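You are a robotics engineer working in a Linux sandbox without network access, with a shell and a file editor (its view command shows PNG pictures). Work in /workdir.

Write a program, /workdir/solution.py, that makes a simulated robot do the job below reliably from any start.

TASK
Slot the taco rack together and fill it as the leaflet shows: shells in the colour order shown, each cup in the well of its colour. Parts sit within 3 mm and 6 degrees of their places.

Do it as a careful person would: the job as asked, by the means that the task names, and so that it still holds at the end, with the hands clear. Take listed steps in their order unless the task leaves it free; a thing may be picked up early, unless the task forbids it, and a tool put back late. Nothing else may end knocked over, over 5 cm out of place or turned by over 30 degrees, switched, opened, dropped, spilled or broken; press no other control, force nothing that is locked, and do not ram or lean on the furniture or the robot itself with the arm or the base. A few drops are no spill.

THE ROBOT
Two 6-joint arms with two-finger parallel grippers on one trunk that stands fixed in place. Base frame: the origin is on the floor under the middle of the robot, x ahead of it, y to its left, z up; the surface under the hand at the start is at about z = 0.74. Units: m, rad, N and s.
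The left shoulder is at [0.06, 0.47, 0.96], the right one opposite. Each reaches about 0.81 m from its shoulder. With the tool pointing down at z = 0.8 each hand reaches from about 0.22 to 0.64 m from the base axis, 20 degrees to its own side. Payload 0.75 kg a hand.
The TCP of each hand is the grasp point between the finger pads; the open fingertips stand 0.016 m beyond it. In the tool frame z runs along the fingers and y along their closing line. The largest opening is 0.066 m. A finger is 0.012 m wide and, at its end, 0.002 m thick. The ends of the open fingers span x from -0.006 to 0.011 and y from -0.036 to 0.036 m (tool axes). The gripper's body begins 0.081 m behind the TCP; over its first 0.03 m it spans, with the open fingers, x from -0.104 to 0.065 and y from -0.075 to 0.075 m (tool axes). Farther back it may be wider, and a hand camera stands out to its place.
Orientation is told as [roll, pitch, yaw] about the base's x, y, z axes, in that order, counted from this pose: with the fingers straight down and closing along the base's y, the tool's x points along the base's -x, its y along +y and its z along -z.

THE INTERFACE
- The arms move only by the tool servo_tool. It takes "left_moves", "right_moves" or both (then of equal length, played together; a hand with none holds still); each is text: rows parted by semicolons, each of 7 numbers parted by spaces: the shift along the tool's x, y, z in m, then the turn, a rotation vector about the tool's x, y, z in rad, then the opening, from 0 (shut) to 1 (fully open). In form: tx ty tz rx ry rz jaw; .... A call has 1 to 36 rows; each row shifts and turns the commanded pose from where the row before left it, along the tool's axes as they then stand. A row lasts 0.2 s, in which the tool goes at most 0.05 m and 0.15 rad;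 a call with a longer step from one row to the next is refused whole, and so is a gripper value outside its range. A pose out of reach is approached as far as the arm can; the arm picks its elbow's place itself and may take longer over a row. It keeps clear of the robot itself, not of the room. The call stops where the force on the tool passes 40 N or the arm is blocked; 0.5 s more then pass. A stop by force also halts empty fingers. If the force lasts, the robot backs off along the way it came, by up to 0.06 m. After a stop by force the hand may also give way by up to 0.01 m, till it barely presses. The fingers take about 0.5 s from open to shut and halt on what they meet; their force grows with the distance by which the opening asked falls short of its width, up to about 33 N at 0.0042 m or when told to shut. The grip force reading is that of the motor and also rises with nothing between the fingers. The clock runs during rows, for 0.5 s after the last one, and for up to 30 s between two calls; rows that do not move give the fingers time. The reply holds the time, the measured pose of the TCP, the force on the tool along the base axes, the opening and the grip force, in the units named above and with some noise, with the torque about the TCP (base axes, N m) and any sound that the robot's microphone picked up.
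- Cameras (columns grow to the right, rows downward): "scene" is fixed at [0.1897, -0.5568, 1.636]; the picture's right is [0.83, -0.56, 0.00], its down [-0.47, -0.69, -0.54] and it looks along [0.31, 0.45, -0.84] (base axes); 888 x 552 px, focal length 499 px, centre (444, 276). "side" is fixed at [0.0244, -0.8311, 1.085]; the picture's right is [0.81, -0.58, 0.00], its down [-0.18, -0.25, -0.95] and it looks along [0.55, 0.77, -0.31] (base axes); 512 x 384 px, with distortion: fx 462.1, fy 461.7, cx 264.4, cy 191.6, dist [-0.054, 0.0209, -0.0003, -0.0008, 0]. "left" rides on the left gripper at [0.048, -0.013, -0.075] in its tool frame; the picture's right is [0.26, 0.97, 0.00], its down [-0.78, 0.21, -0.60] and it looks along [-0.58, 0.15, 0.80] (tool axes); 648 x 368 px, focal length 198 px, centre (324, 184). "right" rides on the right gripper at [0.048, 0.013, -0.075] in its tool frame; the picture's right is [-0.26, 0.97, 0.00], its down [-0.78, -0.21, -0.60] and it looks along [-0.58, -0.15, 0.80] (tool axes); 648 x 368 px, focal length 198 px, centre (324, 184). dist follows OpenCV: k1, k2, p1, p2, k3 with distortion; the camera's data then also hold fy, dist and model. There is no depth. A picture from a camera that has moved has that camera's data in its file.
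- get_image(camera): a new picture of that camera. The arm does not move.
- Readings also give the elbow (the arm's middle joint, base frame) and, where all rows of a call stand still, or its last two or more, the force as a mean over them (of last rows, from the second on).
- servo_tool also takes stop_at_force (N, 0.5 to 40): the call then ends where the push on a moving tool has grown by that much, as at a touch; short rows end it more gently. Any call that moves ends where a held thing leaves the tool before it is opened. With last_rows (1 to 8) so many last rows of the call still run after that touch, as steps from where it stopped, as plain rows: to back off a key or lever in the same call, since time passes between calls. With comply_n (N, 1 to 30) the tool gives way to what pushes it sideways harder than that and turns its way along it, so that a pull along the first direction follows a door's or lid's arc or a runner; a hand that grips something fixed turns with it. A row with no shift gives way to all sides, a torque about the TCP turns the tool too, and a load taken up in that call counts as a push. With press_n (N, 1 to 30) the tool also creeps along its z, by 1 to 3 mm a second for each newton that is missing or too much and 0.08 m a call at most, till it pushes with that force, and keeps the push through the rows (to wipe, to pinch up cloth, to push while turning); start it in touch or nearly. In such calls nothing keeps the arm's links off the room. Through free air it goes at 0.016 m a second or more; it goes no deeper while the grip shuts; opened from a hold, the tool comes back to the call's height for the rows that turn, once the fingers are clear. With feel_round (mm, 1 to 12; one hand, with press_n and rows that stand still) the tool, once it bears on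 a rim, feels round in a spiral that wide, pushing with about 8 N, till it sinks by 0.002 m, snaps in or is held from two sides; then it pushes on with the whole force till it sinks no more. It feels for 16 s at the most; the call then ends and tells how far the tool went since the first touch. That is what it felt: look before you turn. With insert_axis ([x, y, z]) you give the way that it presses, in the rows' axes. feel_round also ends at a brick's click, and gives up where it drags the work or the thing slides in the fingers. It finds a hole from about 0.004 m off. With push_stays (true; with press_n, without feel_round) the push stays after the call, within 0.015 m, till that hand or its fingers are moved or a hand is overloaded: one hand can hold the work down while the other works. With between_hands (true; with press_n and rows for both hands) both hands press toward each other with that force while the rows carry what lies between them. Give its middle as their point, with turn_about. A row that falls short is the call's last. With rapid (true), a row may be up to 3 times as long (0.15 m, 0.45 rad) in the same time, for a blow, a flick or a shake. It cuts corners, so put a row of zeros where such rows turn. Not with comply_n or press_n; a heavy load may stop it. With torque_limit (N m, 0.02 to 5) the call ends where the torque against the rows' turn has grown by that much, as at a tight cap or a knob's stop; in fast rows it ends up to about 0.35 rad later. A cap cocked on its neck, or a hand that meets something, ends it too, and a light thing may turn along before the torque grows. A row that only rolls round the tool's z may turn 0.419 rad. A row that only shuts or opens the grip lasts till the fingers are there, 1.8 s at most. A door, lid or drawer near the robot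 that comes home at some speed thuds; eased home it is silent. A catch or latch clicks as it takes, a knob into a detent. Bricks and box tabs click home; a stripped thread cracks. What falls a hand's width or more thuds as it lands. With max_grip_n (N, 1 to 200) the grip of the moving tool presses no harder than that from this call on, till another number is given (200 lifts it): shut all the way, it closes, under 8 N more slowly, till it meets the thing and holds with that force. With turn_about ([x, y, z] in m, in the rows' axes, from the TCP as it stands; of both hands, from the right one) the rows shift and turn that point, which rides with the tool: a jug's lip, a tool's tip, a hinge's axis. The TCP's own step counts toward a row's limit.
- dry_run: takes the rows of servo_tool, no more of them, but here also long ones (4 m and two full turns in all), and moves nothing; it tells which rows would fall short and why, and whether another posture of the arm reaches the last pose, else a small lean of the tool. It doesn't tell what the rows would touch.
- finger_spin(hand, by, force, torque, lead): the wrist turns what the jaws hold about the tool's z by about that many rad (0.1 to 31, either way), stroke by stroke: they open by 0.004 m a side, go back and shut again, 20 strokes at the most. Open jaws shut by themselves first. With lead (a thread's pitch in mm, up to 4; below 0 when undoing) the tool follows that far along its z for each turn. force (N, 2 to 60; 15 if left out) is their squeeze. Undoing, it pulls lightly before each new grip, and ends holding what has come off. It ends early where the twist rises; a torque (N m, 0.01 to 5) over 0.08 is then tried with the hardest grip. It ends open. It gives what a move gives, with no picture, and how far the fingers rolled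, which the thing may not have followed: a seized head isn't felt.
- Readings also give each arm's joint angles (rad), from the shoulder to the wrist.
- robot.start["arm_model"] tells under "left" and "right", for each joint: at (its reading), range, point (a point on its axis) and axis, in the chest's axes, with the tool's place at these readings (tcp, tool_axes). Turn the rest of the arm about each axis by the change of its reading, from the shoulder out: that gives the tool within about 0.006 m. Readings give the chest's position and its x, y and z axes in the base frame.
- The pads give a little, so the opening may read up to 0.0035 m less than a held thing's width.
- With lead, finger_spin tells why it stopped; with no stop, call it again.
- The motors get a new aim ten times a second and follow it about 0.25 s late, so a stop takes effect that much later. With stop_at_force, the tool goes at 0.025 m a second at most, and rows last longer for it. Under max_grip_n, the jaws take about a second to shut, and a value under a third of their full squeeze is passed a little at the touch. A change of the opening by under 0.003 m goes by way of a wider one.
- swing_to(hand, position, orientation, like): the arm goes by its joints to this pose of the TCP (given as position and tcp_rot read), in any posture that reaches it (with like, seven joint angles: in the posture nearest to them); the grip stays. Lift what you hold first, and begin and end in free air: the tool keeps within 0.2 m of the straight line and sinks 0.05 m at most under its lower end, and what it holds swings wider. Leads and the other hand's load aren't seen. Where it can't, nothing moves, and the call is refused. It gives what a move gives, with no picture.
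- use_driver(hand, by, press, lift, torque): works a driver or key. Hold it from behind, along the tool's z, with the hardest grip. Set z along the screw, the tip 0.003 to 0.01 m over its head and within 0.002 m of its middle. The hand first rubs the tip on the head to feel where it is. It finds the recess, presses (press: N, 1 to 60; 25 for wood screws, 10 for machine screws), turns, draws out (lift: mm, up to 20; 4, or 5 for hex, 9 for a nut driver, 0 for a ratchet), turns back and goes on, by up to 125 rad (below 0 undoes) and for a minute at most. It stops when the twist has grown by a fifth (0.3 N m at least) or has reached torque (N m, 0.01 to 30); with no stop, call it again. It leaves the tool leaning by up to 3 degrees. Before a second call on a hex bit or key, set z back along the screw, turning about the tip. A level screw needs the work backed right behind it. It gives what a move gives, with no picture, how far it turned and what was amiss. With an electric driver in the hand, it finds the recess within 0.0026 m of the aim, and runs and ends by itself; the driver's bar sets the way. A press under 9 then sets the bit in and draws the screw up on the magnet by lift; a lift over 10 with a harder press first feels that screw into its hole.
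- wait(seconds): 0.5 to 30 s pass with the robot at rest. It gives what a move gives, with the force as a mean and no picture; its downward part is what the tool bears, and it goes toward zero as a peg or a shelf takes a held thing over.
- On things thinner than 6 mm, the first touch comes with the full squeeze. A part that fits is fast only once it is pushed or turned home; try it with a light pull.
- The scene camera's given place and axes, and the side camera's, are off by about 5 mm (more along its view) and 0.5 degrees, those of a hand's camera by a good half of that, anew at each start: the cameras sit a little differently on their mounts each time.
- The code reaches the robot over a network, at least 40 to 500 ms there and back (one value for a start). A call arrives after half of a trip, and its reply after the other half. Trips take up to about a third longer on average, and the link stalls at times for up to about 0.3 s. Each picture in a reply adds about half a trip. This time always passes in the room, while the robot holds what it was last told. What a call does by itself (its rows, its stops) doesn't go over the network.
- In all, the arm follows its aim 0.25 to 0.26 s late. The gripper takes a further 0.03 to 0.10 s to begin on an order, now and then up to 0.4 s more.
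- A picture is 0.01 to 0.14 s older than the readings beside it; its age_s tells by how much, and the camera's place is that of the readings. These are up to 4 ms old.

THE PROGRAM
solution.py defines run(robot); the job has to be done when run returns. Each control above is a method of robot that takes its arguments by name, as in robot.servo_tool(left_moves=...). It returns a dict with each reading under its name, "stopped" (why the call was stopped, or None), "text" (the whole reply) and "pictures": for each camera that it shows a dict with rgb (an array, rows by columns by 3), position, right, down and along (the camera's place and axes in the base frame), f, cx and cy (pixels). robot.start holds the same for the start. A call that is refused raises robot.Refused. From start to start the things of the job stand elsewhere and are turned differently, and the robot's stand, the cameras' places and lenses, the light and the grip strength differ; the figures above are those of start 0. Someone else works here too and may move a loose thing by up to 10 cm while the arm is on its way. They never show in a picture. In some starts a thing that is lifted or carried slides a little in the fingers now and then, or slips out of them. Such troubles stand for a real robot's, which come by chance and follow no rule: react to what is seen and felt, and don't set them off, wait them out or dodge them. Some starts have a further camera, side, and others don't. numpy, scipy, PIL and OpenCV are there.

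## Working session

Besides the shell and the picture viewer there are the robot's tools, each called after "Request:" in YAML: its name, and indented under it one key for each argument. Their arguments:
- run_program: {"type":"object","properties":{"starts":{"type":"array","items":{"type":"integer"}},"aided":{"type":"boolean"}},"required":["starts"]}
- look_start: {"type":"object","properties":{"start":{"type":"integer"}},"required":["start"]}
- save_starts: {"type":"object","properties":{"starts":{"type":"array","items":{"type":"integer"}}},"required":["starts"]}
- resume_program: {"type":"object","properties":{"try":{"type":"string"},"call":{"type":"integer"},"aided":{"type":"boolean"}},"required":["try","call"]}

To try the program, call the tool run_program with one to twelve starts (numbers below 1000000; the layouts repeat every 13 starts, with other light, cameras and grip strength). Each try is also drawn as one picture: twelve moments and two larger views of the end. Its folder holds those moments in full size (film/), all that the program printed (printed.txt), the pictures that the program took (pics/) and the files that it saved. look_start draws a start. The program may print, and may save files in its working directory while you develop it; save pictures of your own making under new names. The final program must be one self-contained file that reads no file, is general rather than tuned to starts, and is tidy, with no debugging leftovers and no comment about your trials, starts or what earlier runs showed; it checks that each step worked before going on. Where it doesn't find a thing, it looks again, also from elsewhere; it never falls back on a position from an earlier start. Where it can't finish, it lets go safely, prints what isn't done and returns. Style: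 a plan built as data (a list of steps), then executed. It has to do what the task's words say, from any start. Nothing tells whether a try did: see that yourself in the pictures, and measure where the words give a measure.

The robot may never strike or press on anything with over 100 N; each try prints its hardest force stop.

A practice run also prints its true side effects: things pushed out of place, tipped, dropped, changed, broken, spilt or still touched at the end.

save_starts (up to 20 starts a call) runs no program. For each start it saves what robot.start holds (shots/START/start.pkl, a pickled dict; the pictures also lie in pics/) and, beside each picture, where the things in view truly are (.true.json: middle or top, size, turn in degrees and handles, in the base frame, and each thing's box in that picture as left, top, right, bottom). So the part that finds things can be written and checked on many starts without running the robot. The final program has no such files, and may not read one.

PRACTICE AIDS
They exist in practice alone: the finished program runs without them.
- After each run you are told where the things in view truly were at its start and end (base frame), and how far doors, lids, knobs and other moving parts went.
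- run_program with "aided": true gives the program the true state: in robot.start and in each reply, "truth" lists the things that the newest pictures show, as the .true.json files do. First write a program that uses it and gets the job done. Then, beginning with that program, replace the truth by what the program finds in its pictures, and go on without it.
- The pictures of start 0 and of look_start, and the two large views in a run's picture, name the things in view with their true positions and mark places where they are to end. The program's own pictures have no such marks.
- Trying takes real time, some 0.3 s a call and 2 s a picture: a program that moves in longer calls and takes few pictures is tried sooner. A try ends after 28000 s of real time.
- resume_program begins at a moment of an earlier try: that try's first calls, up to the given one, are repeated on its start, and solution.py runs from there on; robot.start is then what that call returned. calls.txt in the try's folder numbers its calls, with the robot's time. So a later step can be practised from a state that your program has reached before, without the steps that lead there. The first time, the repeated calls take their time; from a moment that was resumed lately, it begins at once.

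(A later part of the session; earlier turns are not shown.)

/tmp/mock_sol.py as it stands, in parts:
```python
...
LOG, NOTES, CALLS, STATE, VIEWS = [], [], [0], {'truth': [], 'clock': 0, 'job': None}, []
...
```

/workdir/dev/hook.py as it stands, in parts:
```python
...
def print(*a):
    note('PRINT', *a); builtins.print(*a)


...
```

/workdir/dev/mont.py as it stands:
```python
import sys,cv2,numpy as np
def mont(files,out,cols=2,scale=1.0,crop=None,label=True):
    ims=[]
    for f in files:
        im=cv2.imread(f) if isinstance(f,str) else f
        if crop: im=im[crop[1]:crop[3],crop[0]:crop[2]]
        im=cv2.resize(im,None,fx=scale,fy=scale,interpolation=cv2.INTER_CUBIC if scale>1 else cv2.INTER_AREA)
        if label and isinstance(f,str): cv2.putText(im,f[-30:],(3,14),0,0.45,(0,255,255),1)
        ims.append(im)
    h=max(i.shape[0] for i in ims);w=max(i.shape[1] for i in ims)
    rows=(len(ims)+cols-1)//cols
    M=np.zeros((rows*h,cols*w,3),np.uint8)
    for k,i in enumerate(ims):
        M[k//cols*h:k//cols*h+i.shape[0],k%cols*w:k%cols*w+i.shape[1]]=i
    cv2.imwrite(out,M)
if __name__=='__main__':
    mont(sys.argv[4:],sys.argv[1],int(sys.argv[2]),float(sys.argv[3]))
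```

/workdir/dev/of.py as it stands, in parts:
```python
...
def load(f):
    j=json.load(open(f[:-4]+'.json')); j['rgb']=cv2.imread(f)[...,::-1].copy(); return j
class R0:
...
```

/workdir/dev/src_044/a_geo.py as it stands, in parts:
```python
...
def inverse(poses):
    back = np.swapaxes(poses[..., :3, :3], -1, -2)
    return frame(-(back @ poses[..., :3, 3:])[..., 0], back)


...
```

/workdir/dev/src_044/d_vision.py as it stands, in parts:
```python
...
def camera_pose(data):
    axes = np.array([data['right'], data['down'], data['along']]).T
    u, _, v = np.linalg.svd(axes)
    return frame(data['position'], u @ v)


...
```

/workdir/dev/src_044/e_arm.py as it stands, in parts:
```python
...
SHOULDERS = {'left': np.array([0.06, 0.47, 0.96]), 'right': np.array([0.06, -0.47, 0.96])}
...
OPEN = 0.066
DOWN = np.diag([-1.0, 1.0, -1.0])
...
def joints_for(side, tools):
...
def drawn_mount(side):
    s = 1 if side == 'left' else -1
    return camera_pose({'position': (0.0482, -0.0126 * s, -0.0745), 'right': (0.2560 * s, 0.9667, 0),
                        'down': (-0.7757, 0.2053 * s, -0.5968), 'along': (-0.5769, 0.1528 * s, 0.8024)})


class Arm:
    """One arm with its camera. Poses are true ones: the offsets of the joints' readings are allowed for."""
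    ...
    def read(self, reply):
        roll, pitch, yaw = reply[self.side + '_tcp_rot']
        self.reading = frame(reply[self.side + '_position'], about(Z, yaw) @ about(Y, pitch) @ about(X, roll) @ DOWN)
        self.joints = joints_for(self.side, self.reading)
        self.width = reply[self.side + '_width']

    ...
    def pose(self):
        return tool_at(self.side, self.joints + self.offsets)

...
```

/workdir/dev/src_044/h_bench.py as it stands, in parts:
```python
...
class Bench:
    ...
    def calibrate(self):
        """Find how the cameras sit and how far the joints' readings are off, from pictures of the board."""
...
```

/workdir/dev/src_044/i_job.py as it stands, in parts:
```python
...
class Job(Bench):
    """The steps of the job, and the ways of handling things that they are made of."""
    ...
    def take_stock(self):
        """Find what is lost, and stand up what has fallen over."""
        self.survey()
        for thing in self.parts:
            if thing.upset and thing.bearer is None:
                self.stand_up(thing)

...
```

Request:
run_program:
  starts: [240,241,242,243,244,245,246,247,248,249]
  aided: false

```text
start 240: the program ran to its end; ended at 839 s after 376 calls; force stops 0; side effects: none; picture: runs/044_start240/film.png
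truly, at the start (base frame, m): taco board middle [0.527, -0.012, 0.749], turned -89.0 degrees; cross foot middle [0.553, 0.345, 0.767], turned -90.0 degrees; notched rail middle [0.552, 0.415, 0.768], turned 0.0 degrees; cross foot middle [0.553, 0.31, 0.767], turned -90.0 degrees; notched rail middle [0.552, 0.38, 0.768], turned 0.0 degrees; taco shell middle [0.54, -0.362, 0.771], turned 83.0 degrees; taco shell middle [0.714, -0.289, 0.771], turned 3.0 degrees; taco shell middle [0.516, -0.245, 0.771], turned -91.0 degrees; taco shell middle [0.326, -0.121, 0.771], turned 71.0 degrees; guacamole cup middle [0.365, 0.043, 0.76], turned 114.0 degrees; salsa cup middle [0.396, 0.277, 0.76], turned 75.0 degrees; slotted holder middle [0.553, 0.362, 0.751], turned -90.0 degrees
truly, at the end (base frame, m): taco board middle [0.407, -0.028, 0.749], turned 143.0 degrees; cross foot middle [0.346, 0.018, 0.772], turned 143.0 degrees; notched rail middle [0.418, -0.074, 0.78], turned -37.0 degrees; cross foot middle [0.526, -0.118, 0.772], turned 143.0 degrees; notched rail middle [0.454, -0.026, 0.78], turned 143.0 degrees; taco shell middle [0.496, -0.094, 0.803], turned 143.0 degrees; taco shell middle [0.753, -0.243, 0.771], turned 1.0 degrees; taco shell middle [0.416, -0.035, 0.803], turned -37.0 degrees; taco shell middle [0.455, -0.064, 0.803], turned 143.0 degrees; guacamole cup middle [0.314, 0.187, 0.76], turned 122.0 degrees; salsa cup middle [0.396, 0.277, 0.76], turned 75.0 degrees; turntable middle [0.525, -0.515, 0.759], turned -90.0 degrees; slotted holder middle [0.552, 0.363, 0.751], turned -89.0 degrees
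slide the board to where the rack can be built: the left arm stopped: stopped in row 12 (left hand): the held thing left the tool; the commanded pose is now the measured one
set in a purple shell in bay 4: the purple shell has been moved
set in a purple shell in bay 4: no arm can get at the purple shell
set in a purple shell in bay 4: no arm can get at the purple shell
set in a purple shell in bay 4: no arm can get at the purple shell
set in a purple shell in bay 4: no arm can get at the purple shell
set in a purple shell in bay 4: no arm can get at the purple shell
set in a purple shell in bay 4: no arm can get at the purple shell
set in a purple shell in bay 4: no arm can get at the purple shell
Not done: set in a purple shell in bay 4; set in the red cup; set in the green cup; check a yellow shell in bay 1; check a yellow shell in bay 3; check a purple shell in bay 2; check a purple shell in bay 4; check the red cup; check the green cup; recheck a yellow shell in bay 1; recheck a yellow shell in bay 3; recheck a purple shell in bay 2; recheck a purple shell in bay 4; recheck the red cup; recheck the green cup; take the hands away

start 241: the program ran to its end; ended at 526 s after 192 calls; force stops 0; side effects: none; picture: runs/044_start241/film.png
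truly, at the start (base frame, m): taco board middle [0.43, 0.017, 0.749], turned 6.0 degrees; cross foot middle [0.433, 0.231, 0.767], turned -78.0 degrees; notched rail middle [0.418, 0.299, 0.768], turned 12.0 degrees; cross foot middle [0.44, 0.196, 0.767], turned -78.0 degrees; notched rail middle [0.425, 0.265, 0.768], turned 12.0 degrees; taco shell middle [0.628, -0.449, 0.771], turned 63.0 degrees; taco shell middle [0.673, -0.29, 0.771], turned 87.0 degrees; taco shell middle [0.502, -0.281, 0.771], turned 92.0 degrees; taco shell middle [0.426, -0.408, 0.771], turned -123.0 degrees; guacamole cup middle [0.497, -0.199, 0.76], turned -17.0 degrees; salsa cup middle [0.339, -0.226, 0.76], turned 157.0 degrees; slotted holder middle [0.429, 0.248, 0.751], turned -78.0 degrees
truly, at the end (base frame, m): taco board middle [0.416, 0.044, 0.749], turned 7.0 degrees; cross foot middle [0.432, 0.231, 0.767], turned -78.0 degrees; notched rail middle [0.417, 0.3, 0.768], turned 12.0 degrees; cross foot middle [0.236, 0.019, 0.753], turned 7.0 degrees; notched rail middle [0.425, 0.265, 0.768], turned 12.0 degrees; taco shell middle [0.628, -0.449, 0.771], turned 63.0 degrees; taco shell middle [0.673, -0.29, 0.771], turned 87.0 degrees; taco shell middle [0.502, -0.281, 0.771], turned 92.0 degrees; taco shell middle [0.426, -0.408, 0.771], turned -123.0 degrees; guacamole cup middle [0.497, -0.199, 0.76], turned -17.0 degrees; salsa cup middle [0.339, -0.226, 0.76], turned 157.0 degrees; slotted holder middle [0.429, 0.248, 0.751], turned -78.0 degrees; turntable middle [0.525, -0.615, 0.759], turned -90.0 degrees; crank middle [0.38, 0.768, 0.795], turned -90.0 degrees
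set in the outer cross foot: the cross foot does not sit well
set in the outer cross foot: the fingers missed the cross foot
set in the outer cross foot: the fingers missed the cross foot
set in the outer cross foot: the fingers missed the cross foot
set in the outer cross foot: no arm can get at the cross foot
set in the outer cross foot: no arm can get at the cross foot
set in the outer cross foot: no arm can get at the cross foot
set in the outer cross foot: no arm can get at the cross foot
Not done: set in the outer cross foot; set in the inner cross foot; set in the first rail; set in the second rail; slide the board to where the rack can be filled; set in a yellow shell in bay 1; set in a yellow shell in bay 3; set in a purple shell in bay 2; set in a purple shell in bay 4; set in the red cup; set in the green cup; check a yellow shell in bay 1; check a yellow shell in bay 3; check a purple shell in bay 2; check a purple shell in bay 4; check the red cup; check the green cup; recheck a yellow shell in bay 1; recheck a yellow shell in bay 3; recheck a purple shell in bay 2; recheck a purple shell in bay 4; recheck the red cup; recheck the green cup; take the hands away

start 242: the program ran to its end; ended at 1474 s after 587 calls; force stops 0; side effects: none; picture: runs/044_start242/film.png
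truly, at the start (base frame, m): taco board middle [0.583, -0.089, 0.749], turned -98.0 degrees; cross foot middle [0.518, 0.205, 0.767], turned -58.0 degrees; notched rail middle [0.481, 0.265, 0.768], turned 32.0 degrees; cross foot middle [0.536, 0.176, 0.767], turned -58.0 degrees; notched rail middle [0.499, 0.235, 0.768], turned 32.0 degrees; taco shell middle [0.671, -0.513, 0.771], turned 10.0 degrees; taco shell middle [0.669, -0.351, 0.771], turned 87.0 degrees; taco shell middle [0.475, -0.349, 0.771], turned -93.0 degrees; taco shell middle [0.318, -0.392, 0.771], turned 15.0 degrees; guacamole cup middle [0.415, -0.26, 0.76], turned 62.0 degrees; salsa cup middle [0.384, -0.04, 0.76], turned 123.0 degrees; slotted holder middle [0.509, 0.22, 0.751], turned -58.0 degrees
truly, at the end (base frame, m): taco board middle [0.449, -0.123, 0.749], turned -80.0 degrees; cross foot middle [0.463, -0.199, 0.772], turned -80.0 degrees; notched rail middle [0.473, -0.082, 0.78], turned -80.0 degrees; cross foot middle [0.423, 0.024, 0.772], turned -80.0 degrees; notched rail middle [0.414, -0.092, 0.78], turned -80.0 degrees; taco shell middle [0.447, -0.111, 0.803], turned 100.0 degrees; taco shell middle [0.457, -0.16, 0.803], turned 101.0 degrees; taco shell middle [0.43, -0.013, 0.803], turned -80.0 degrees; taco shell middle [0.438, -0.063, 0.803], turned -80.0 degrees; guacamole cup middle [0.438, -0.255, 0.771], turned 24.0 degrees; salsa cup middle [0.506, -0.242, 0.771], turned -16.0 degrees; slotted holder middle [0.507, 0.223, 0.751], turned -58.0 degrees; crank holder middle [0.36, 0.745, 0.786], turned -90.0 degrees
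slide the board to where the rack can be built: the right arm stopped: stopped in row 8 (right hand): the held thing left the tool; the commanded pose is now the measured one
The taco rack is built and filled.

start 243: the program ran to its end; ended at 1517 s after 664 calls; force stops 0; side effects: none; picture: runs/044_start243/film.png
truly, at the start (base frame, m): taco board middle [0.59, -0.06, 0.749], turned -82.0 degrees; cross foot middle [0.504, 0.257, 0.767], turned -107.0 degrees; notched rail middle [0.524, 0.324, 0.768], turned -17.0 degrees; cross foot middle [0.494, 0.223, 0.767], turned -107.0 degrees; notched rail middle [0.514, 0.29, 0.768], turned -17.0 degrees; taco shell middle [0.702, -0.399, 0.771], turned -67.0 degrees; taco shell middle [0.626, -0.293, 0.771], turned -94.0 degrees; taco shell middle [0.317, -0.073, 0.771], turned 7.0 degrees; taco shell middle [0.454, -0.424, 0.771], turned 71.0 degrees; guacamole cup middle [0.436, -0.245, 0.76], turned 70.0 degrees; salsa cup middle [0.435, 0.127, 0.76], turned 74.0 degrees; slotted holder middle [0.509, 0.273, 0.751], turned -107.0 degrees
truly, at the end (base frame, m): taco board middle [0.337, -0.134, 0.749], turned 71.0 degrees; cross foot middle [0.362, -0.061, 0.772], turned -110.0 degrees; notched rail middle [0.296, -0.157, 0.78], turned 70.0 degrees; cross foot middle [0.287, -0.274, 0.772], turned 70.0 degrees; notched rail middle [0.352, -0.177, 0.78], turned 70.0 degrees; taco shell middle [0.333, -0.144, 0.803], turned -110.0 degrees; taco shell middle [0.35, -0.097, 0.803], turned 70.0 degrees; taco shell middle [0.3, -0.24, 0.803], turned -110.0 degrees; taco shell middle [0.317, -0.192, 0.803], turned -110.0 degrees; guacamole cup middle [0.413, -0.024, 0.771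], turned 96.0 degrees; salsa cup middle [0.346, -0.002, 0.771], turned -64.0 degrees; slotted holder middle [0.51, 0.277, 0.751], turned -106.0 degrees; crank middle [0.38, 0.768, 0.795], turned -90.0 degrees; turntable middle [0.525, -0.615, 0.759], turned -90.0 degrees
slide the board to where the rack can be built: the red cup has been moved
set in a yellow shell in bay 1: the yellow shell would not go in
The taco rack is built and filled.

start 244: the program ran to its end; ended at 1462 s after 553 calls; force stops 0; side effects: none; picture: runs/044_start244/film.png
truly, at the start (base frame, m): taco board middle [0.548, -0.047, 0.749], turned -92.0 degrees; cross foot middle [0.439, 0.242, 0.767], turned -63.0 degrees; notched rail middle [0.407, 0.305, 0.768], turned 27.0 degrees; cross foot middle [0.455, 0.211, 0.767], turned -63.0 degrees; notched rail middle [0.423, 0.274, 0.768], turned 27.0 degrees; taco shell middle [0.589, -0.429, 0.771], turned -169.0 degrees; taco shell middle [0.684, -0.307, 0.771], turned 89.0 degrees; taco shell middle [0.349, -0.391, 0.771], turned -169.0 degrees; taco shell middle [0.348, -0.198, 0.771], turned 68.0 degrees; guacamole cup middle [0.446, -0.34, 0.76], turned 2.0 degrees; salsa cup middle [0.395, -0.007, 0.76], turned -53.0 degrees; slotted holder middle [0.431, 0.258, 0.751], turned -63.0 degrees
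truly, at the end (base frame, m): taco board middle [0.431, -0.076, 0.749], turned 136.0 degrees; cross foot middle [0.375, -0.023, 0.772], turned 137.0 degrees; notched rail middle [0.437, -0.122, 0.78], turned -43.0 degrees; cross foot middle [0.539, -0.178, 0.772], turned 136.0 degrees; notched rail middle [0.478, -0.078, 0.78], turned -43.0 degrees; taco shell middle [0.513, -0.152, 0.803], turned -43.0 degrees; taco shell middle [0.402, -0.048, 0.803], turned 137.0 degrees; taco shell middle [0.438, -0.083, 0.803], turned 137.0 degrees; taco shell middle [0.474, -0.118, 0.803], turned 137.0 degrees; guacamole cup middle [0.362, 0.039, 0.771], turned -70.0 degrees; salsa cup middle [0.314, -0.012, 0.771], turned -111.0 degrees; slotted holder middle [0.424, 0.268, 0.751], turned -63.0 degrees; turntable middle [0.525, -0.615, 0.759], turned -90.0 degrees; crank middle [0.38, 0.768, 0.795], turned -90.0 degrees
The taco rack is built and filled.

start 245: the program ran to its end; ended at 1829 s after 731 calls; force stops 0; side effects: none; picture: runs/044_start245/film.png
truly, at the start (base frame, m): taco board middle [0.6, 0.082, 0.749], turned -70.0 degrees; cross foot middle [0.502, 0.351, 0.767], turned -92.0 degrees; notched rail middle [0.505, 0.421, 0.768], turned -2.0 degrees; cross foot middle [0.501, 0.316, 0.767], turned -92.0 degrees; notched rail middle [0.504, 0.386, 0.768], turned -2.0 degrees; taco shell middle [0.605, -0.277, 0.771], turned -36.0 degrees; taco shell middle [0.63, -0.158, 0.771], turned -98.0 degrees; taco shell middle [0.324, -0.04, 0.771], turned -106.0 degrees; taco shell middle [0.436, -0.298, 0.771], turned 55.0 degrees; guacamole cup middle [0.365, 0.103, 0.76], turned -130.0 degrees; salsa cup middle [0.511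, -0.152, 0.76], turned -11.0 degrees; slotted holder middle [0.503, 0.368, 0.751], turned -92.0 degrees
truly, at the end (base frame, m): taco board middle [0.311, -0.083, 0.749], turned 79.0 degrees; cross foot middle [0.325, -0.007, 0.772], turned -102.0 degrees; notched rail middle [0.274, -0.112, 0.78], turned 79.0 degrees; cross foot middle [0.282, -0.229, 0.772], turned -102.0 degrees; notched rail middle [0.333, -0.124, 0.78], turned 79.0 degrees; taco shell middle [0.309, -0.094, 0.803], turned -101.0 degrees; taco shell middle [0.318, -0.045, 0.803], turned 79.0 degrees; taco shell middle [0.288, -0.192, 0.803], turned 78.0 degrees; taco shell middle [0.298, -0.143, 0.803], turned 79.0 degrees; guacamole cup middle [0.37, 0.036, 0.771], turned 69.0 degrees; salsa cup middle [0.301, 0.049, 0.771], turned 54.0 degrees; slotted holder middle [0.502, 0.369, 0.751], turned -92.0 degrees; turntable middle [0.575, -0.465, 0.759], turned -90.0 degrees
set in a yellow shell in bay 1: the yellow shell would not go in
The taco rack is built and filled.

start 246: the program ran to its end; ended at 1540 s after 629 calls; force stops 0; side effects: none; picture: runs/044_start246/film.png
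truly, at the start (base frame, m): taco board middle [0.6, -0.078, 0.749], turned -86.0 degrees; cross foot middle [0.531, 0.207, 0.767], turned -57.0 degrees; notched rail middle [0.493, 0.266, 0.768], turned 33.0 degrees; cross foot middle [0.549, 0.178, 0.767], turned -57.0 degrees; notched rail middle [0.512, 0.237, 0.768], turned 33.0 degrees; taco shell middle [0.62, -0.465, 0.771], turned -107.0 degrees; taco shell middle [0.655, -0.338, 0.771], turned 48.0 degrees; taco shell middle [0.359, -0.293, 0.771], turned 93.0 degrees; taco shell middle [0.502, -0.341, 0.771], turned -171.0 degrees; guacamole cup middle [0.402, -0.155, 0.76], turned -116.0 degrees; salsa cup middle [0.451, -0.018, 0.76], turned 68.0 degrees; slotted holder middle [0.521, 0.222, 0.751], turned -57.0 degrees
truly, at the end (base frame, m): taco board middle [0.366, -0.154, 0.749], turned -106.0 degrees; cross foot middle [0.408, -0.012, 0.772], turned -106.0 degrees; notched rail middle [0.405, -0.129, 0.78], turned -106.0 degrees; cross foot middle [0.344, -0.229, 0.772], turned -106.0 degrees; notched rail middle [0.347, -0.112, 0.78], turned -106.0 degrees; taco shell middle [0.368, -0.145, 0.803], turned -106.0 degrees; taco shell middle [0.354, -0.191, 0.803], turned -106.0 degrees; taco shell middle [0.397, -0.048, 0.803], turned 74.0 degrees; taco shell middle [0.383, -0.097, 0.803], turned 74.0 degrees; guacamole cup middle [0.297, -0.267, 0.771], turned 0.0 degrees; salsa cup middle [0.364, -0.286, 0.771], turned 145.0 degrees; slotted holder middle [0.518, 0.226, 0.751], turned -57.0 degrees; turntable middle [0.525, -0.615, 0.759], turned -90.0 degrees; crank middle [0.38, 0.768, 0.795], turned -90.0 degrees
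set in a yellow shell in bay 1: the right arm cannot reach there
set in a yellow shell in bay 3: the yellow shell does not sit well
The taco rack is built and filled.

start 247: the program ran to its end; ended at 1557 s after 584 calls; force stops 0; side effects: none; picture: runs/044_start247/film.png
truly, at the start (base frame, m): taco board middle [0.577, -0.037, 0.749], turned -100.0 degrees; cross foot middle [0.532, 0.226, 0.767], turned -101.0 degrees; notched rail middle [0.545, 0.294, 0.768], turned -11.0 degrees; cross foot middle [0.525, 0.191, 0.767], turned -101.0 degrees; notched rail middle [0.539, 0.26, 0.768], turned -11.0 degrees; taco shell middle [0.74, -0.412, 0.771], turned 66.0 degrees; taco shell middle [0.711, -0.298, 0.771], turned -123.0 degrees; taco shell middle [0.464, -0.314, 0.771], turned 74.0 degrees; taco shell middle [0.547, -0.44, 0.771], turned 125.0 degrees; guacamole cup middle [0.349, -0.451, 0.76], turned -95.0 degrees; salsa cup middle [0.358, -0.17, 0.76], turned -60.0 degrees; slotted holder middle [0.535, 0.243, 0.751], turned -101.0 degrees
truly, at the end (base frame, m): taco board middle [0.361, -0.077, 0.749], turned -99.0 degrees; cross foot middle [0.35, -0.153, 0.772], turned -99.0 degrees; notched rail middle [0.397, -0.046, 0.78], turned -99.0 degrees; cross foot middle [0.384, 0.071, 0.772], turned -99.0 degrees; notched rail middle [0.337, -0.037, 0.78], turned -99.0 degrees; taco shell middle [0.362, -0.066, 0.803], turned 81.0 degrees; taco shell middle [0.354, -0.114, 0.803], turned 81.0 degrees; taco shell middle [0.377, 0.034, 0.803], turned 81.0 degrees; taco shell middle [0.369, -0.016, 0.803], turned -99.0 degrees; guacamole cup middle [0.308, -0.198, 0.771], turned -43.0 degrees; salsa cup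 middle [0.376, -0.208, 0.771], turned -115.0 degrees; slotted holder middle [0.535, 0.244, 0.751], turned -101.0 degrees; turntable middle [0.525, -0.615, 0.759], turned -90.0 degrees
set in a purple shell in bay 4: the purple shell has been moved
The taco rack is built and filled.

start 248: the program ran to its end; ended at 1340 s after 577 calls; force stops 0; side effects: none; picture: runs/044_start248/film.png
truly, at the start (base frame, m): taco board middle [0.622, -0.109, 0.749], turned -90.0 degrees; cross foot middle [0.571, 0.163, 0.767], turned -95.0 degrees; notched rail middle [0.577, 0.233, 0.768], turned -5.0 degrees; cross foot middle [0.568, 0.128, 0.767], turned -95.0 degrees; notched rail middle [0.574, 0.198, 0.768], turned -5.0 degrees; taco shell middle [0.678, -0.427, 0.771], turned 87.0 degrees; taco shell middle [0.433, -0.491, 0.771], turned -112.0 degrees; taco shell middle [0.292, -0.117, 0.771], turned -160.0 degrees; taco shell middle [0.41, -0.331, 0.771], turned -169.0 degrees; guacamole cup middle [0.572, -0.34, 0.76], turned -62.0 degrees; salsa cup middle [0.467, 0.027, 0.76], turned -112.0 degrees; taco rack leaflet middle [0.818, -0.067, 0.873], turned -89.0 degrees; slotted holder middle [0.572, 0.181, 0.751], turned -95.0 degrees
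truly, at the end (base frame, m): taco board middle [0.304, -0.055, 0.749], turned -88.0 degrees; cross foot middle [0.298, 0.094, 0.772], turned -88.0 degrees; notched rail middle [0.273, -0.02, 0.78], turned -88.0 degrees; cross foot middle [0.308, -0.132, 0.772], turned -88.0 degrees; notched rail middle [0.333, -0.018, 0.78], turned -88.0 degrees; taco shell middle [0.304, -0.044, 0.803], turned 92.0 degrees; taco shell middle [0.301, 0.005, 0.803], turned 93.0 degrees; taco shell middle [0.3, 0.055, 0.803], turned -88.0 degrees; taco shell middle [0.305, -0.093, 0.803], turned 92.0 degrees; guacamole cup middle [0.275, -0.185, 0.771], turned 77.0 degrees; salsa cup middle [0.345, -0.181, 0.771], turned 99.0 degrees
The taco rack is built and filled.

start 249: the program ran to its end; ended at 1534 s after 644 calls; force stops 0; side effects: none; picture: runs/044_start249/film.png
truly, at the start (base frame, m): taco board middle [0.634, -0.09, 0.749], turned -91.0 degrees; cross foot middle [0.58, 0.207, 0.767], turned -102.0 degrees; notched rail middle [0.595, 0.275, 0.768], turned -12.0 degrees; cross foot middle [0.572, 0.173, 0.767], turned -102.0 degrees; notched rail middle [0.587, 0.241, 0.768], turned -12.0 degrees; taco shell middle [0.7, -0.462, 0.771], turned -66.0 degrees; taco shell middle [0.634, -0.345, 0.771], turned -102.0 degrees; taco shell middle [0.477, -0.293, 0.771], turned 37.0 degrees; taco shell middle [0.492, -0.453, 0.771], turned 37.0 degrees; guacamole cup middle [0.46, 0.053, 0.76], turned -24.0 degrees; salsa cup middle [0.479, -0.097, 0.76], turned -12.0 degrees; crank middle [0.43, 0.718, 0.795], turned -90.0 degrees; crank holder middle [0.41, 0.745, 0.786], turned -90.0 degrees; roaster upright middle [0.365, 0.857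, 0.796], turned -90.0 degrees; mesh drum middle [0.57, 0.807, 0.786], turned -90.0 degrees; turntable middle [0.575, -0.665, 0.759], turned -90.0 degrees
truly, at the end (base frame, m): taco board middle [0.406, -0.101, 0.749], turned -180.0 degrees; cross foot middle [0.328, -0.101, 0.772], turned 180.0 degrees; notched rail middle [0.441, -0.07, 0.78], turned -180.0 degrees; cross foot middle [0.555, -0.1, 0.772], turned -180.0 degrees; notched rail middle [0.441, -0.13, 0.78], turned -180.0 degrees; taco shell middle [0.418, -0.1, 0.803], turned 0.0 degrees; taco shell middle [0.365, -0.101, 0.803], turned 0.0 degrees; taco shell middle [0.516, -0.1, 0.803], turned -180.0 degrees; taco shell middle [0.466, -0.1, 0.803], turned -180.0 degrees; guacamole cup middle [0.278, -0.067, 0.771], turned 172.0 degrees; salsa cup middle [0.278, -0.135, 0.771], turned -12.0 degrees; crank middle [0.43, 0.718, 0.795], turned -90.0 degrees
slide the board to where the rack can be built: the green cup has been moved
set in a yellow shell in bay 3: the yellow shell does not sit well
set in the green cup: the left arm cannot reach there
The taco rack is built and filled.
```

```bash
cd /workdir/dev; cat endchk.py; head -2 e040.txt; cat ../runs/044_start241/calls.txt | sed -n 75,192p | cut -c1-60 | awk 'NR%1==0' | grep -n "get_image" | head -5; ls ../runs/044_start241/pics | grep png | tr '\n' ' '
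```

```text
"""lines: start | board x y yaw | feet | rails | shells | green | red   (mm, deg)"""
import sys,numpy as np
S=dict(f=[(-149,0),(77,0)],r=[(-36,-30.4),(-36,30.4)],s=[(-111,0),(-61,0),(-11,0),(39,0)],g=[(128.5,-35)],c=[(128.5,35)])
def R(a): a=np.radians(a); return np.array([[np.cos(a),-np.sin(a)],[np.sin(a),np.cos(a)]])
for line in open(sys.argv[1]):
    p=[np.array(x.split(),float) for x in line.split('|')]; n=int(p[0][0]); b=p[1]
    items=[(k,q) for k,a in zip('frsgc',p[2:]) for q in a.reshape(-1,3)]
    def offs(b):
        out=[]
        for k,q in items:
            l=(q[:2]-b[:2])@R(b[2]); s=min(S[k],key=lambda s:np.hypot(*(l-s))); out.append((k,s,l-s,(q[2]-b[2]+90)%180-90 if k in'frs' else 0))
        return out
    best=min((b+(dx,dy,da) for dx in np.arange(-.5,.51,.25) for dy in np.arange(-.5,.51,.25) for da in np.arange(-.5,.51,.1)),key=lambda b:sum((o[2]**2).sum() for o in offs(b) if o[0] in'fgc'))
    o=offs(best); o0=offs(b)
    print(n,'worst raw %.1f refined %.1f angle %.0f |'%(max(np.hypot(*x[2]) for x in o0),max(np.hypot(*x[2]) for x in o),max(abs(x[3]) for x in o0)),' '.join('%s%.1f'%(x[0],np.hypot(*x[2])) for x in o),'| bays',[S['s'].index(x[1])+1 for x in o if x[0]=='s'])
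230 | 331 -106 84 | 339 -30 -96 314 -254 -96 | 296 -139 84 356 -145 84 | 329 -118 -96 334 -66 -96 319 -218 -96 323 -167 -96 | 380 18 0 | 310 25 0
231 | 407 -50 137 | 351 2 137 517 -152 137 | 413 -97 -43 454 -53 -43 | 488 -125 -43 378 -23 137 415 -57 137 451 -91 137 | 337 64 0 | 290 12 0
2:76 192.6 s get_image
3:77 192.8 s get_image
5:79 197.0 s get_image
6:80 197.2 s get_image
12:86 204.8 s get_image
000_left.png 000_right.png 000_scene.png 000_side.png 003_scene.png 007_left.png 009_left.png 012_left.png 017_left.png 020_left.png 022_left.png 025_left.png 031_right.png 033_right.png 036_right.png 038_right.png 041_right.png 044_right.png 046_right.png 049_scene.png 051_scene.png 054_left.png 056_left.png 063_left.png 065_left.png 068_left.png 070_left.png 075_left.png 078_left.png 080_left.png 086_left.png 090_right.png 091_right.png 092_left.png 094_right.png 095_left.png 097_right.png 098_left.png 105_right.png 106_left.png 114_left.png 117_right.png 118_right.png 119_left.png 123_right.png 125_right.png 135_left.png 138_right.png 139_right.png 140_left.png 143_right.png 146_right.png 155_left.png 157_right.png 158_right.png 159_left.png 163_right.png 165_right.png 175_left.png 178_right.png 179_right.png 180_left.png 188_left.png 191_right.png 192_left.png 193_right.png 202_left.png 206_right.png 207_left.png 208_right.png 216_left.png 219_right.png 220_left.png 221_right.png 
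```

View /workdir/runs/044_start241/film.png

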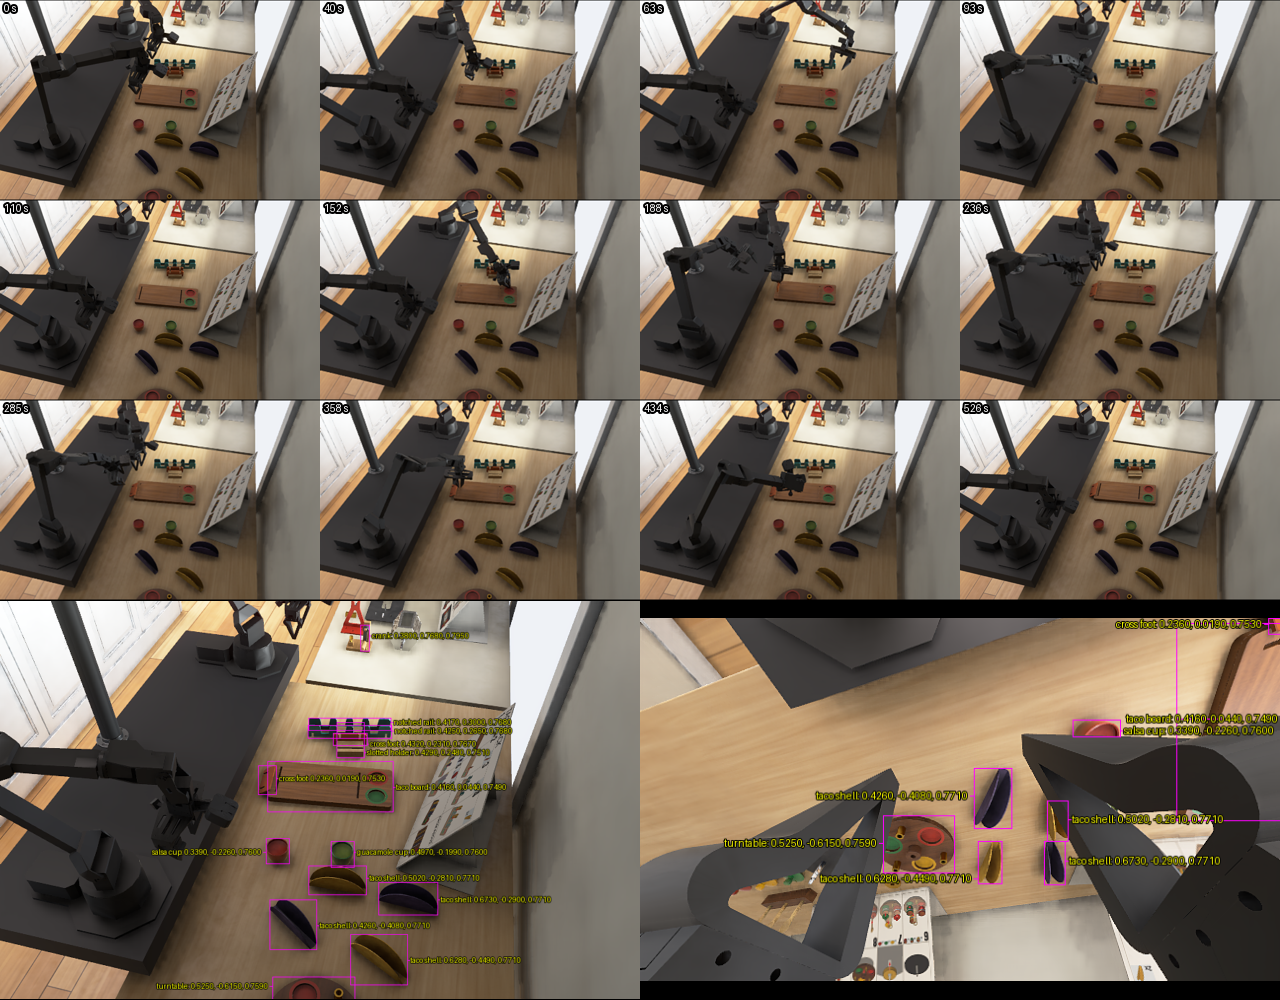

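```bash
cd /workdir/dev; cat > e044.txt <<'EOF'
242 | 449 -123 -80 | 463 -199 -80 423 24 -80 | 473 -82 -80 414 -92 -80 | 447 -111 100 457 -160 101 430 -13 -80 438 -63 -80 | 438 -255 0 | 506 -242 0
243 | 337 -134 71 | 362 -61 -110 287 -274 70 | 296 -157 70 352 -177 70 | 333 -144 -110 350 -97 70 300 -240 -110 317 -192 -110 | 413 -24 0 | 346 -2 0
244 | 431 -76 136 | 375 -23 137 539 -178 136 | 437 -122 -43 478 -78 -43 | 513 -152 -43 402 -48 137 438 -83 137 474 -118 137 | 362 39 0 | 314 -12 0
245 | 311 -83 79 | 325 -7 -102 282 -229 -102 | 274 -112 79 333 -124 79 | 309 -94 -101 318 -45 79 288 -192 78 298 -143 79 | 370 36 0 | 301 49 0
246 | 366 -154 -106 | 408 -12 -106 344 -229 -106 | 405 -129 -106 347 -112 -106 | 368 -145 -106 354 -191 -106 397 -48 74 383 -97 74 | 297 -267 0 | 364 -286 0
247 | 361 -77 -99 | 350 -153 -99 384 71 -99 | 397 -46 -99 337 -37 -99 | 362 -66 81 354 -114 81 377 34 81 369 -16 -99 | 308 -198 0 | 376 -208 0
248 | 304 -55 -88 | 298 94 -88 308 -132 -88 | 273 -20 -88 333 -18 -88 | 304 -44 92 301 5 93 300 55 -88 305 -93 92 | 275 -185 0 | 345 -181 0
249 | 406 -101 -180 | 328 -101 180 555 -100 -180 | 441 -70 -180 441 -130 -180 | 418 -100 0 365 -101 0 516 -100 -180 466 -100 -180 | 278 -67 0 | 278 -135 0
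EOF
python endchk.py e044.txt; P=../runs/044_start241/pics; python mont.py v/a.png 3 1 $P/{086_left,091_right,092_left,094_right,095_left,097_right,098_left,105_right,106_left,114_left,117_right,118_right}.png; sed -n 76,108p ../runs/044_start241/calls.txt | cut -c1-150
```

```text
242 worst raw 1.9 refined 1.2 angle 1 | f0.7 f0.2 r0.4 r1.1 s0.7 s1.2 s0.5 s0.7 g0.5 c0.9 | bays [3, 4, 1, 2]
243 worst raw 2.2 refined 1.7 angle 1 | f0.3 f0.3 r0.6 r1.4 s0.2 s0.5 s1.7 s1.1 g0.7 c1.1 | bays [3, 4, 1, 2]
244 worst raw 2.4 refined 1.6 angle 1 | f0.6 f0.3 r1.0 r0.3 s1.6 s1.0 s1.0 s1.3 g0.5 c0.3 | bays [1, 4, 3, 2]
245 worst raw 1.8 refined 1.1 angle 1 | f0.8 f0.5 r0.8 r0.6 s0.6 s0.0 s1.1 s0.8 g0.4 c0.6 | bays [3, 4, 1, 2]
246 worst raw 1.9 refined 2.1 angle 0 | f1.0 f1.3 r1.2 r1.1 s2.1 s1.4 s0.7 s1.6 g0.7 c1.2 | bays [3, 4, 1, 2]
247 worst raw 1.9 refined 1.9 angle 0 | f0.4 f0.2 r0.5 r0.7 s1.2 s1.9 s1.5 s1.7 g0.6 c1.0 | bays [3, 4, 1, 2]
248 worst raw 1.9 refined 1.5 angle 1 | f0.1 f0.4 r0.5 r0.6 s0.2 s1.5 s1.2 s1.4 g0.4 c0.6 | bays [3, 2, 1, 4]
249 worst raw 2.0 refined 2.0 angle 0 | f1.0 f0.0 r0.9 r1.3 s1.1 s2.0 s1.0 s1.0 g1.2 c1.0 | bays [3, 4, 1, 2]
76 192.6 s get_image
77 192.8 s get_image
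78 196.9 s servo_tool
79 197.0 s get_image
80 197.2 s get_image
81 198.8 s servo_tool
82 200.1 s servo_tool
83 201.3 s servo_tool
84 202.5 s servo_tool
85 204.7 s servo_tool
86 204.8 s get_image
87 205.0 s get_image
88 207.5 s servo_tool
89 209.3 s servo_tool
90 217.0 s servo_tool
91 222.2 s servo_tool
92 228.6 s servo_tool
93 228.7 s get_image
94 236.2 s servo_tool
95 236.3 s get_image
96 237.0 s get_image
97 237.2 s get_image
98 243.1 s servo_tool
99 248.7 s servo_tool
100 248.8 s get_image
101 251.8 s servo_tool
102 251.9 s get_image
103 255.0 s servo_tool
104 257.0 s servo_tool
105 258.9 s servo_tool
106 260.1 s servo_tool
107 261.3 s servo_tool
108 264.3 s servo_tool
```

View /workdir/dev/v/a.png

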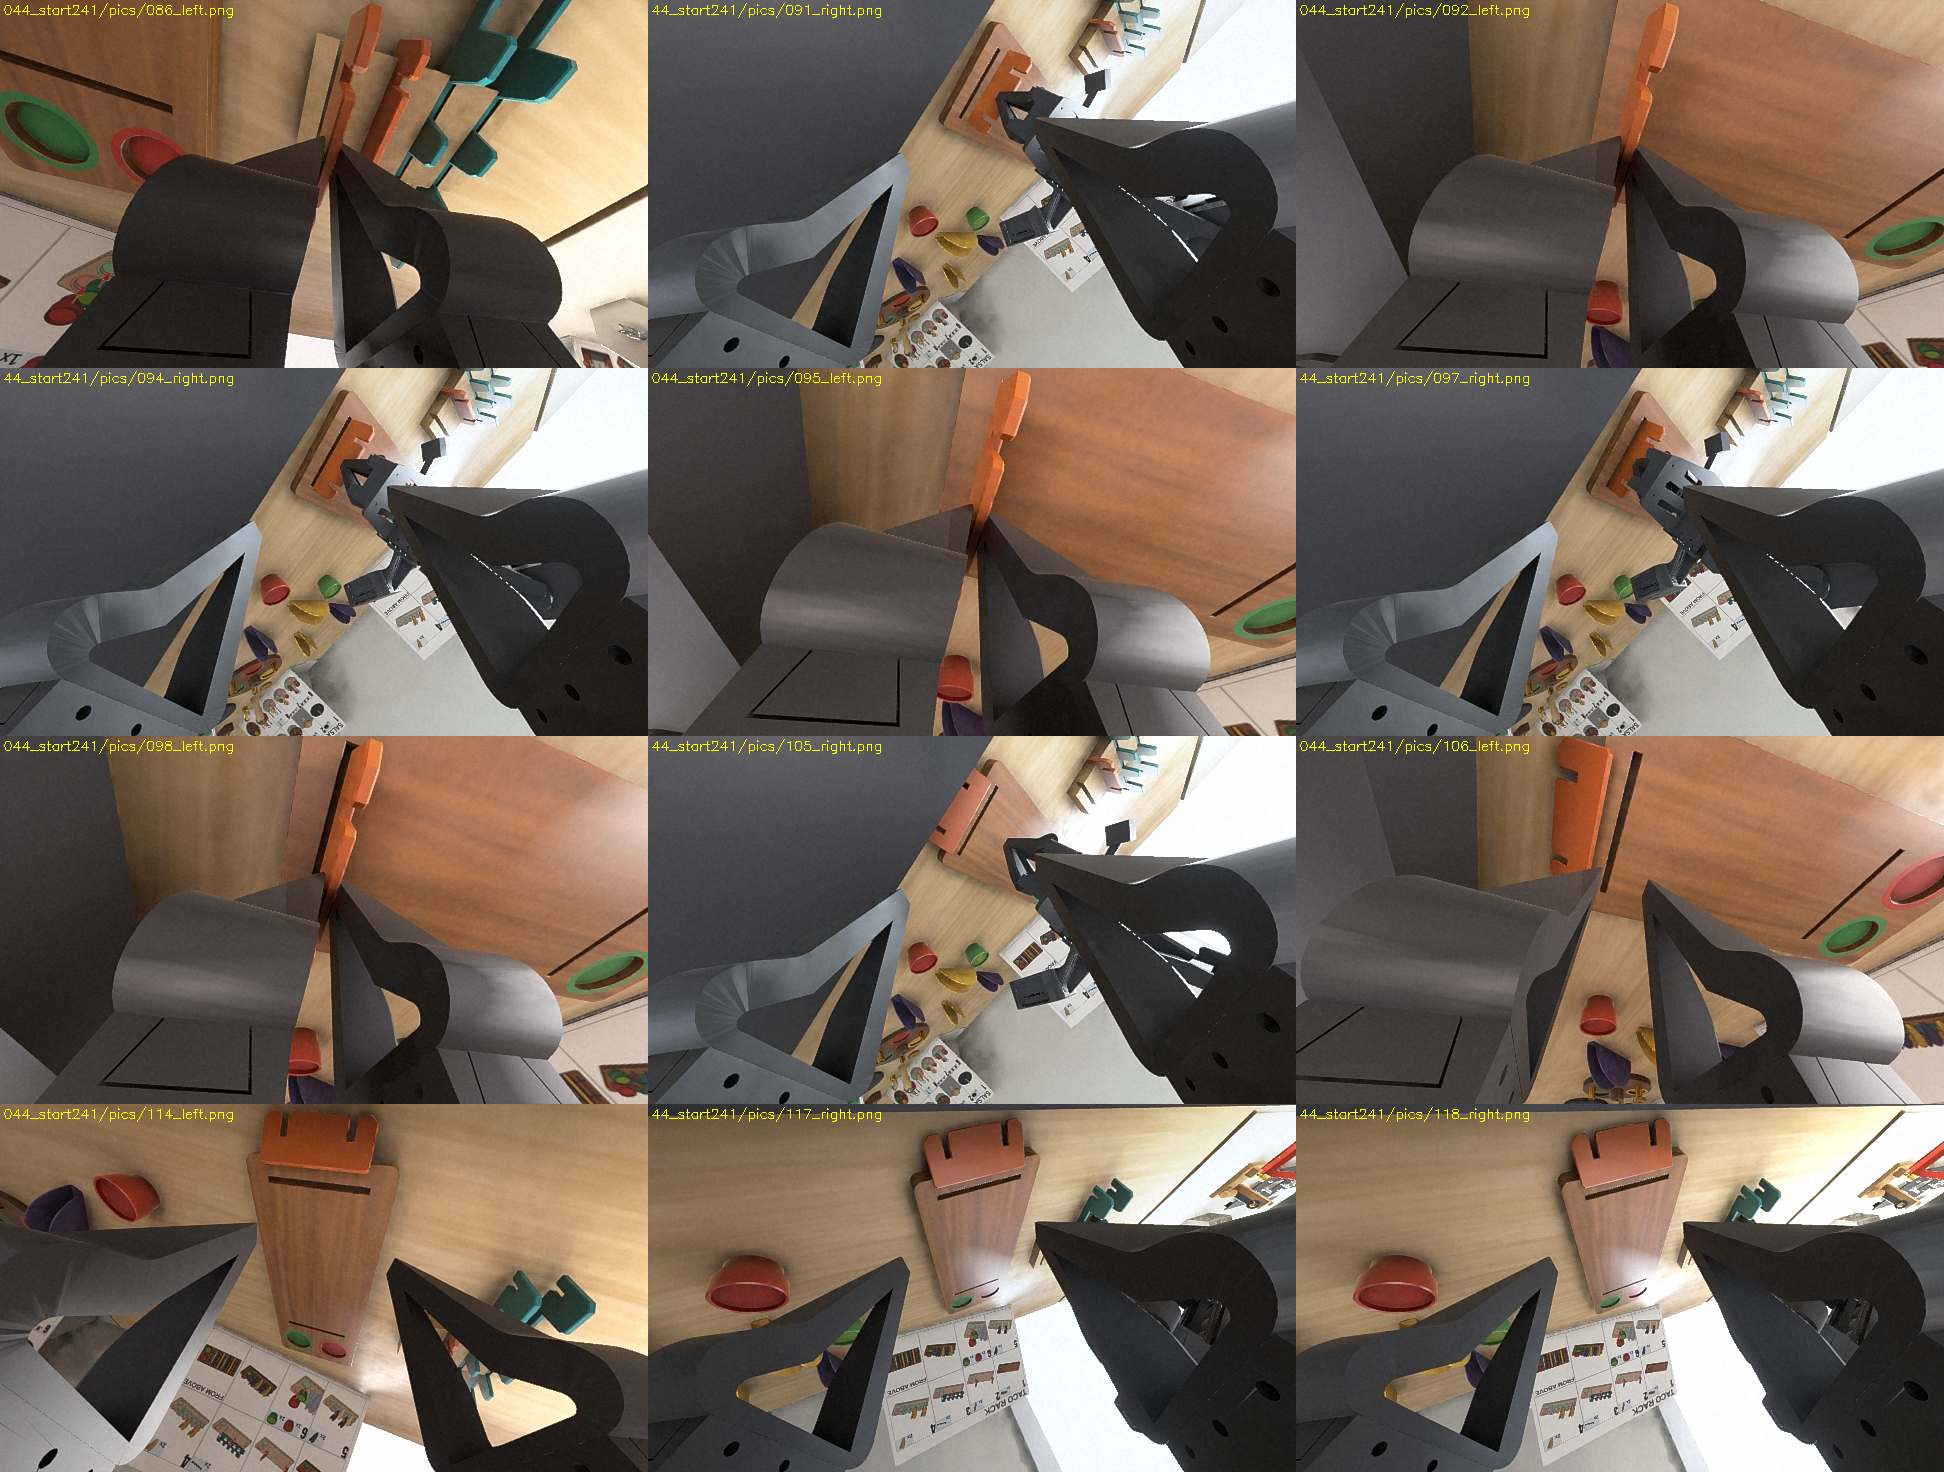

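```bash
cd /workdir/dev; export OMP_NUM_THREADS=1 OPENBLAS_NUM_THREADS=1; ls ../runs/044_start241; cat ../runs/044_start241/pics/098_left.json; sed -n 118,150p src/e_arm.py; grep -n -A6 "def drawn_mount" src/e_arm.py; cat > rp.py <<'EOF'
exec(open('/workdir/dev/of.py').read())
import os
P='/workdir/runs/%s/pics/'%sys.argv[1]; FILES=sorted(f for f in os.listdir(P) if f.endswith('png') and not f.startswith('000')); CUR=['']
def nxt(cam):
    f=FILES.pop(0); CUR[0]=f; assert cam in f,(cam,f); return load(P+f)
class R:
    Refused=KeyError
    start=dict(R0.start,pictures={c:load(P+'000_%s.png'%c) for c in ('scene','left','right')})
    def get_image(s,camera): return {'pictures':{camera:nxt(camera)}}
M={}
for s in SHOULDERS:
    t=camera_pose(R.start['pictures'][s])@inverse(drawn_mount(s)); R.start[s+'_position']=t[:3,3]; R.start[s+'_tcp_rot']=Rotation.from_matrix(t[:3,:3]@DOWN).as_euler('xyz'); R.start[s+'_width']=OPEN
def send(a,aims):
    a.aim=aims[-1]; a.joints=joints_for(a.side,a.goal)-a.offsets; a.width=max(a.jaw*OPEN,0.004 if a.jaw or JOB[0].board.bearer or STATE[0] else .02)
Arm.send=send; STATE=[0]; JOB=[0]
def swing(a,p): a.goal=p; a.on_track=True; send(a,[p])
Arm.swing=swing
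look0=Arm.look
def look(a):
    d=load(P+FILES[0]); a.reading=camera_pose(d)@inverse(drawn_mount(a.side)); a.joints=joints_for(a.side,a.reading); p=look0(a); p.name=CUR[0]; return p
Arm.look=look
job=JOB[0]=Job(R())
job.calibrate(); print(CUR,job.board.pose[:3,3],flush=True)
job.take_stock(); print(CUR,flush=True)
pickle.dump(dict(arms={s:{k:v for k,v in vars(a).items() if k not in('robot','lens')} for s,a in job.arms.items()},things=[t.place for t in job.things]),open('rp.pkl','wb'))
EOF
time python rp.py 044_start241
```

```text
calls.txt
film
film.png
pics
printed.txt
solution.py
{"position": [0.2428, 0.0583, 0.8702], "right": [0.8998, 0.4354, 0.0296], "down": [0.3221, -0.7083, 0.6282], "along": [0.2945, -0.5557, -0.7775], "f": 198.4, "cx": 324.0, "cy": 184.0, "age_s": 0.126}    poses = []
    for share in shares(int(np.ceil(1.5 * length / pace))):
        x, y, z, twist, *lean = ends[0] + step * share
        rotation = about(Z, twist) @ turn(lean) @ DOWN
        poses.append(within_reach(side, frame((x + HAND * rotation[0, 2], y + HAND * rotation[1, 2], z), rotation)))
    return poses


def joint_route(side, start, end, pace=0.08):
    """Poses on the way on which all joints turn evenly."""
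    first, last = joints_for(side, np.array([start, end]))
    count = int(np.ceil(1.5 * max(*abs(last - first) * (1.6, 1.6, 1.2, 1, 1, 0.8), 1e-6) / pace))
    return [tool_at(side, first + (last - first) * share) for share in shares(count)]


def drawn_mount(side):
    s = 1 if side == 'left' else -1
    return camera_pose({'position': (0.0482, -0.0126 * s, -0.0745), 'right': (0.2560 * s, 0.9667, 0),
                        'down': (-0.7757, 0.2053 * s, -0.5968), 'along': (-0.5769, 0.1528 * s, 0.8024)})


class Arm:
    """One arm with its camera. Poses are true ones: the offsets of the joints' readings are allowed for."""

    def __init__(self, robot, side):
        self.robot, self.side, self.sign = robot, side, 1 if side == 'left' else -1
        self.offsets, self.bias, self.way = np.zeros(6), np.zeros(6), np.zeros(6)
        self.mount, self.gain, self.jaw = drawn_mount(side), None, 1.0
        self.lens = Picture(robot.start['pictures'][side], SAME)
        self.read(robot.start)
        self.lose_track()

    def read(self, reply):
133:def drawn_mount(side):
134-    s = 1 if side == 'left' else -1
135-    return camera_pose({'position': (0.0482, -0.0126 * s, -0.0745), 'right': (0.2560 * s, 0.9667, 0),
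136-                        'down': (-0.7757, 0.2053 * s, -0.5968), 'along': (-0.5769, 0.1528 * s, 0.8024)})
137-
138-
139-class Arm:
['049_scene.png'] [0.42 0.02 0.74]
['051_scene.png']
real	0m32.554s
user	0m32.126s
sys	0m0.360s
```

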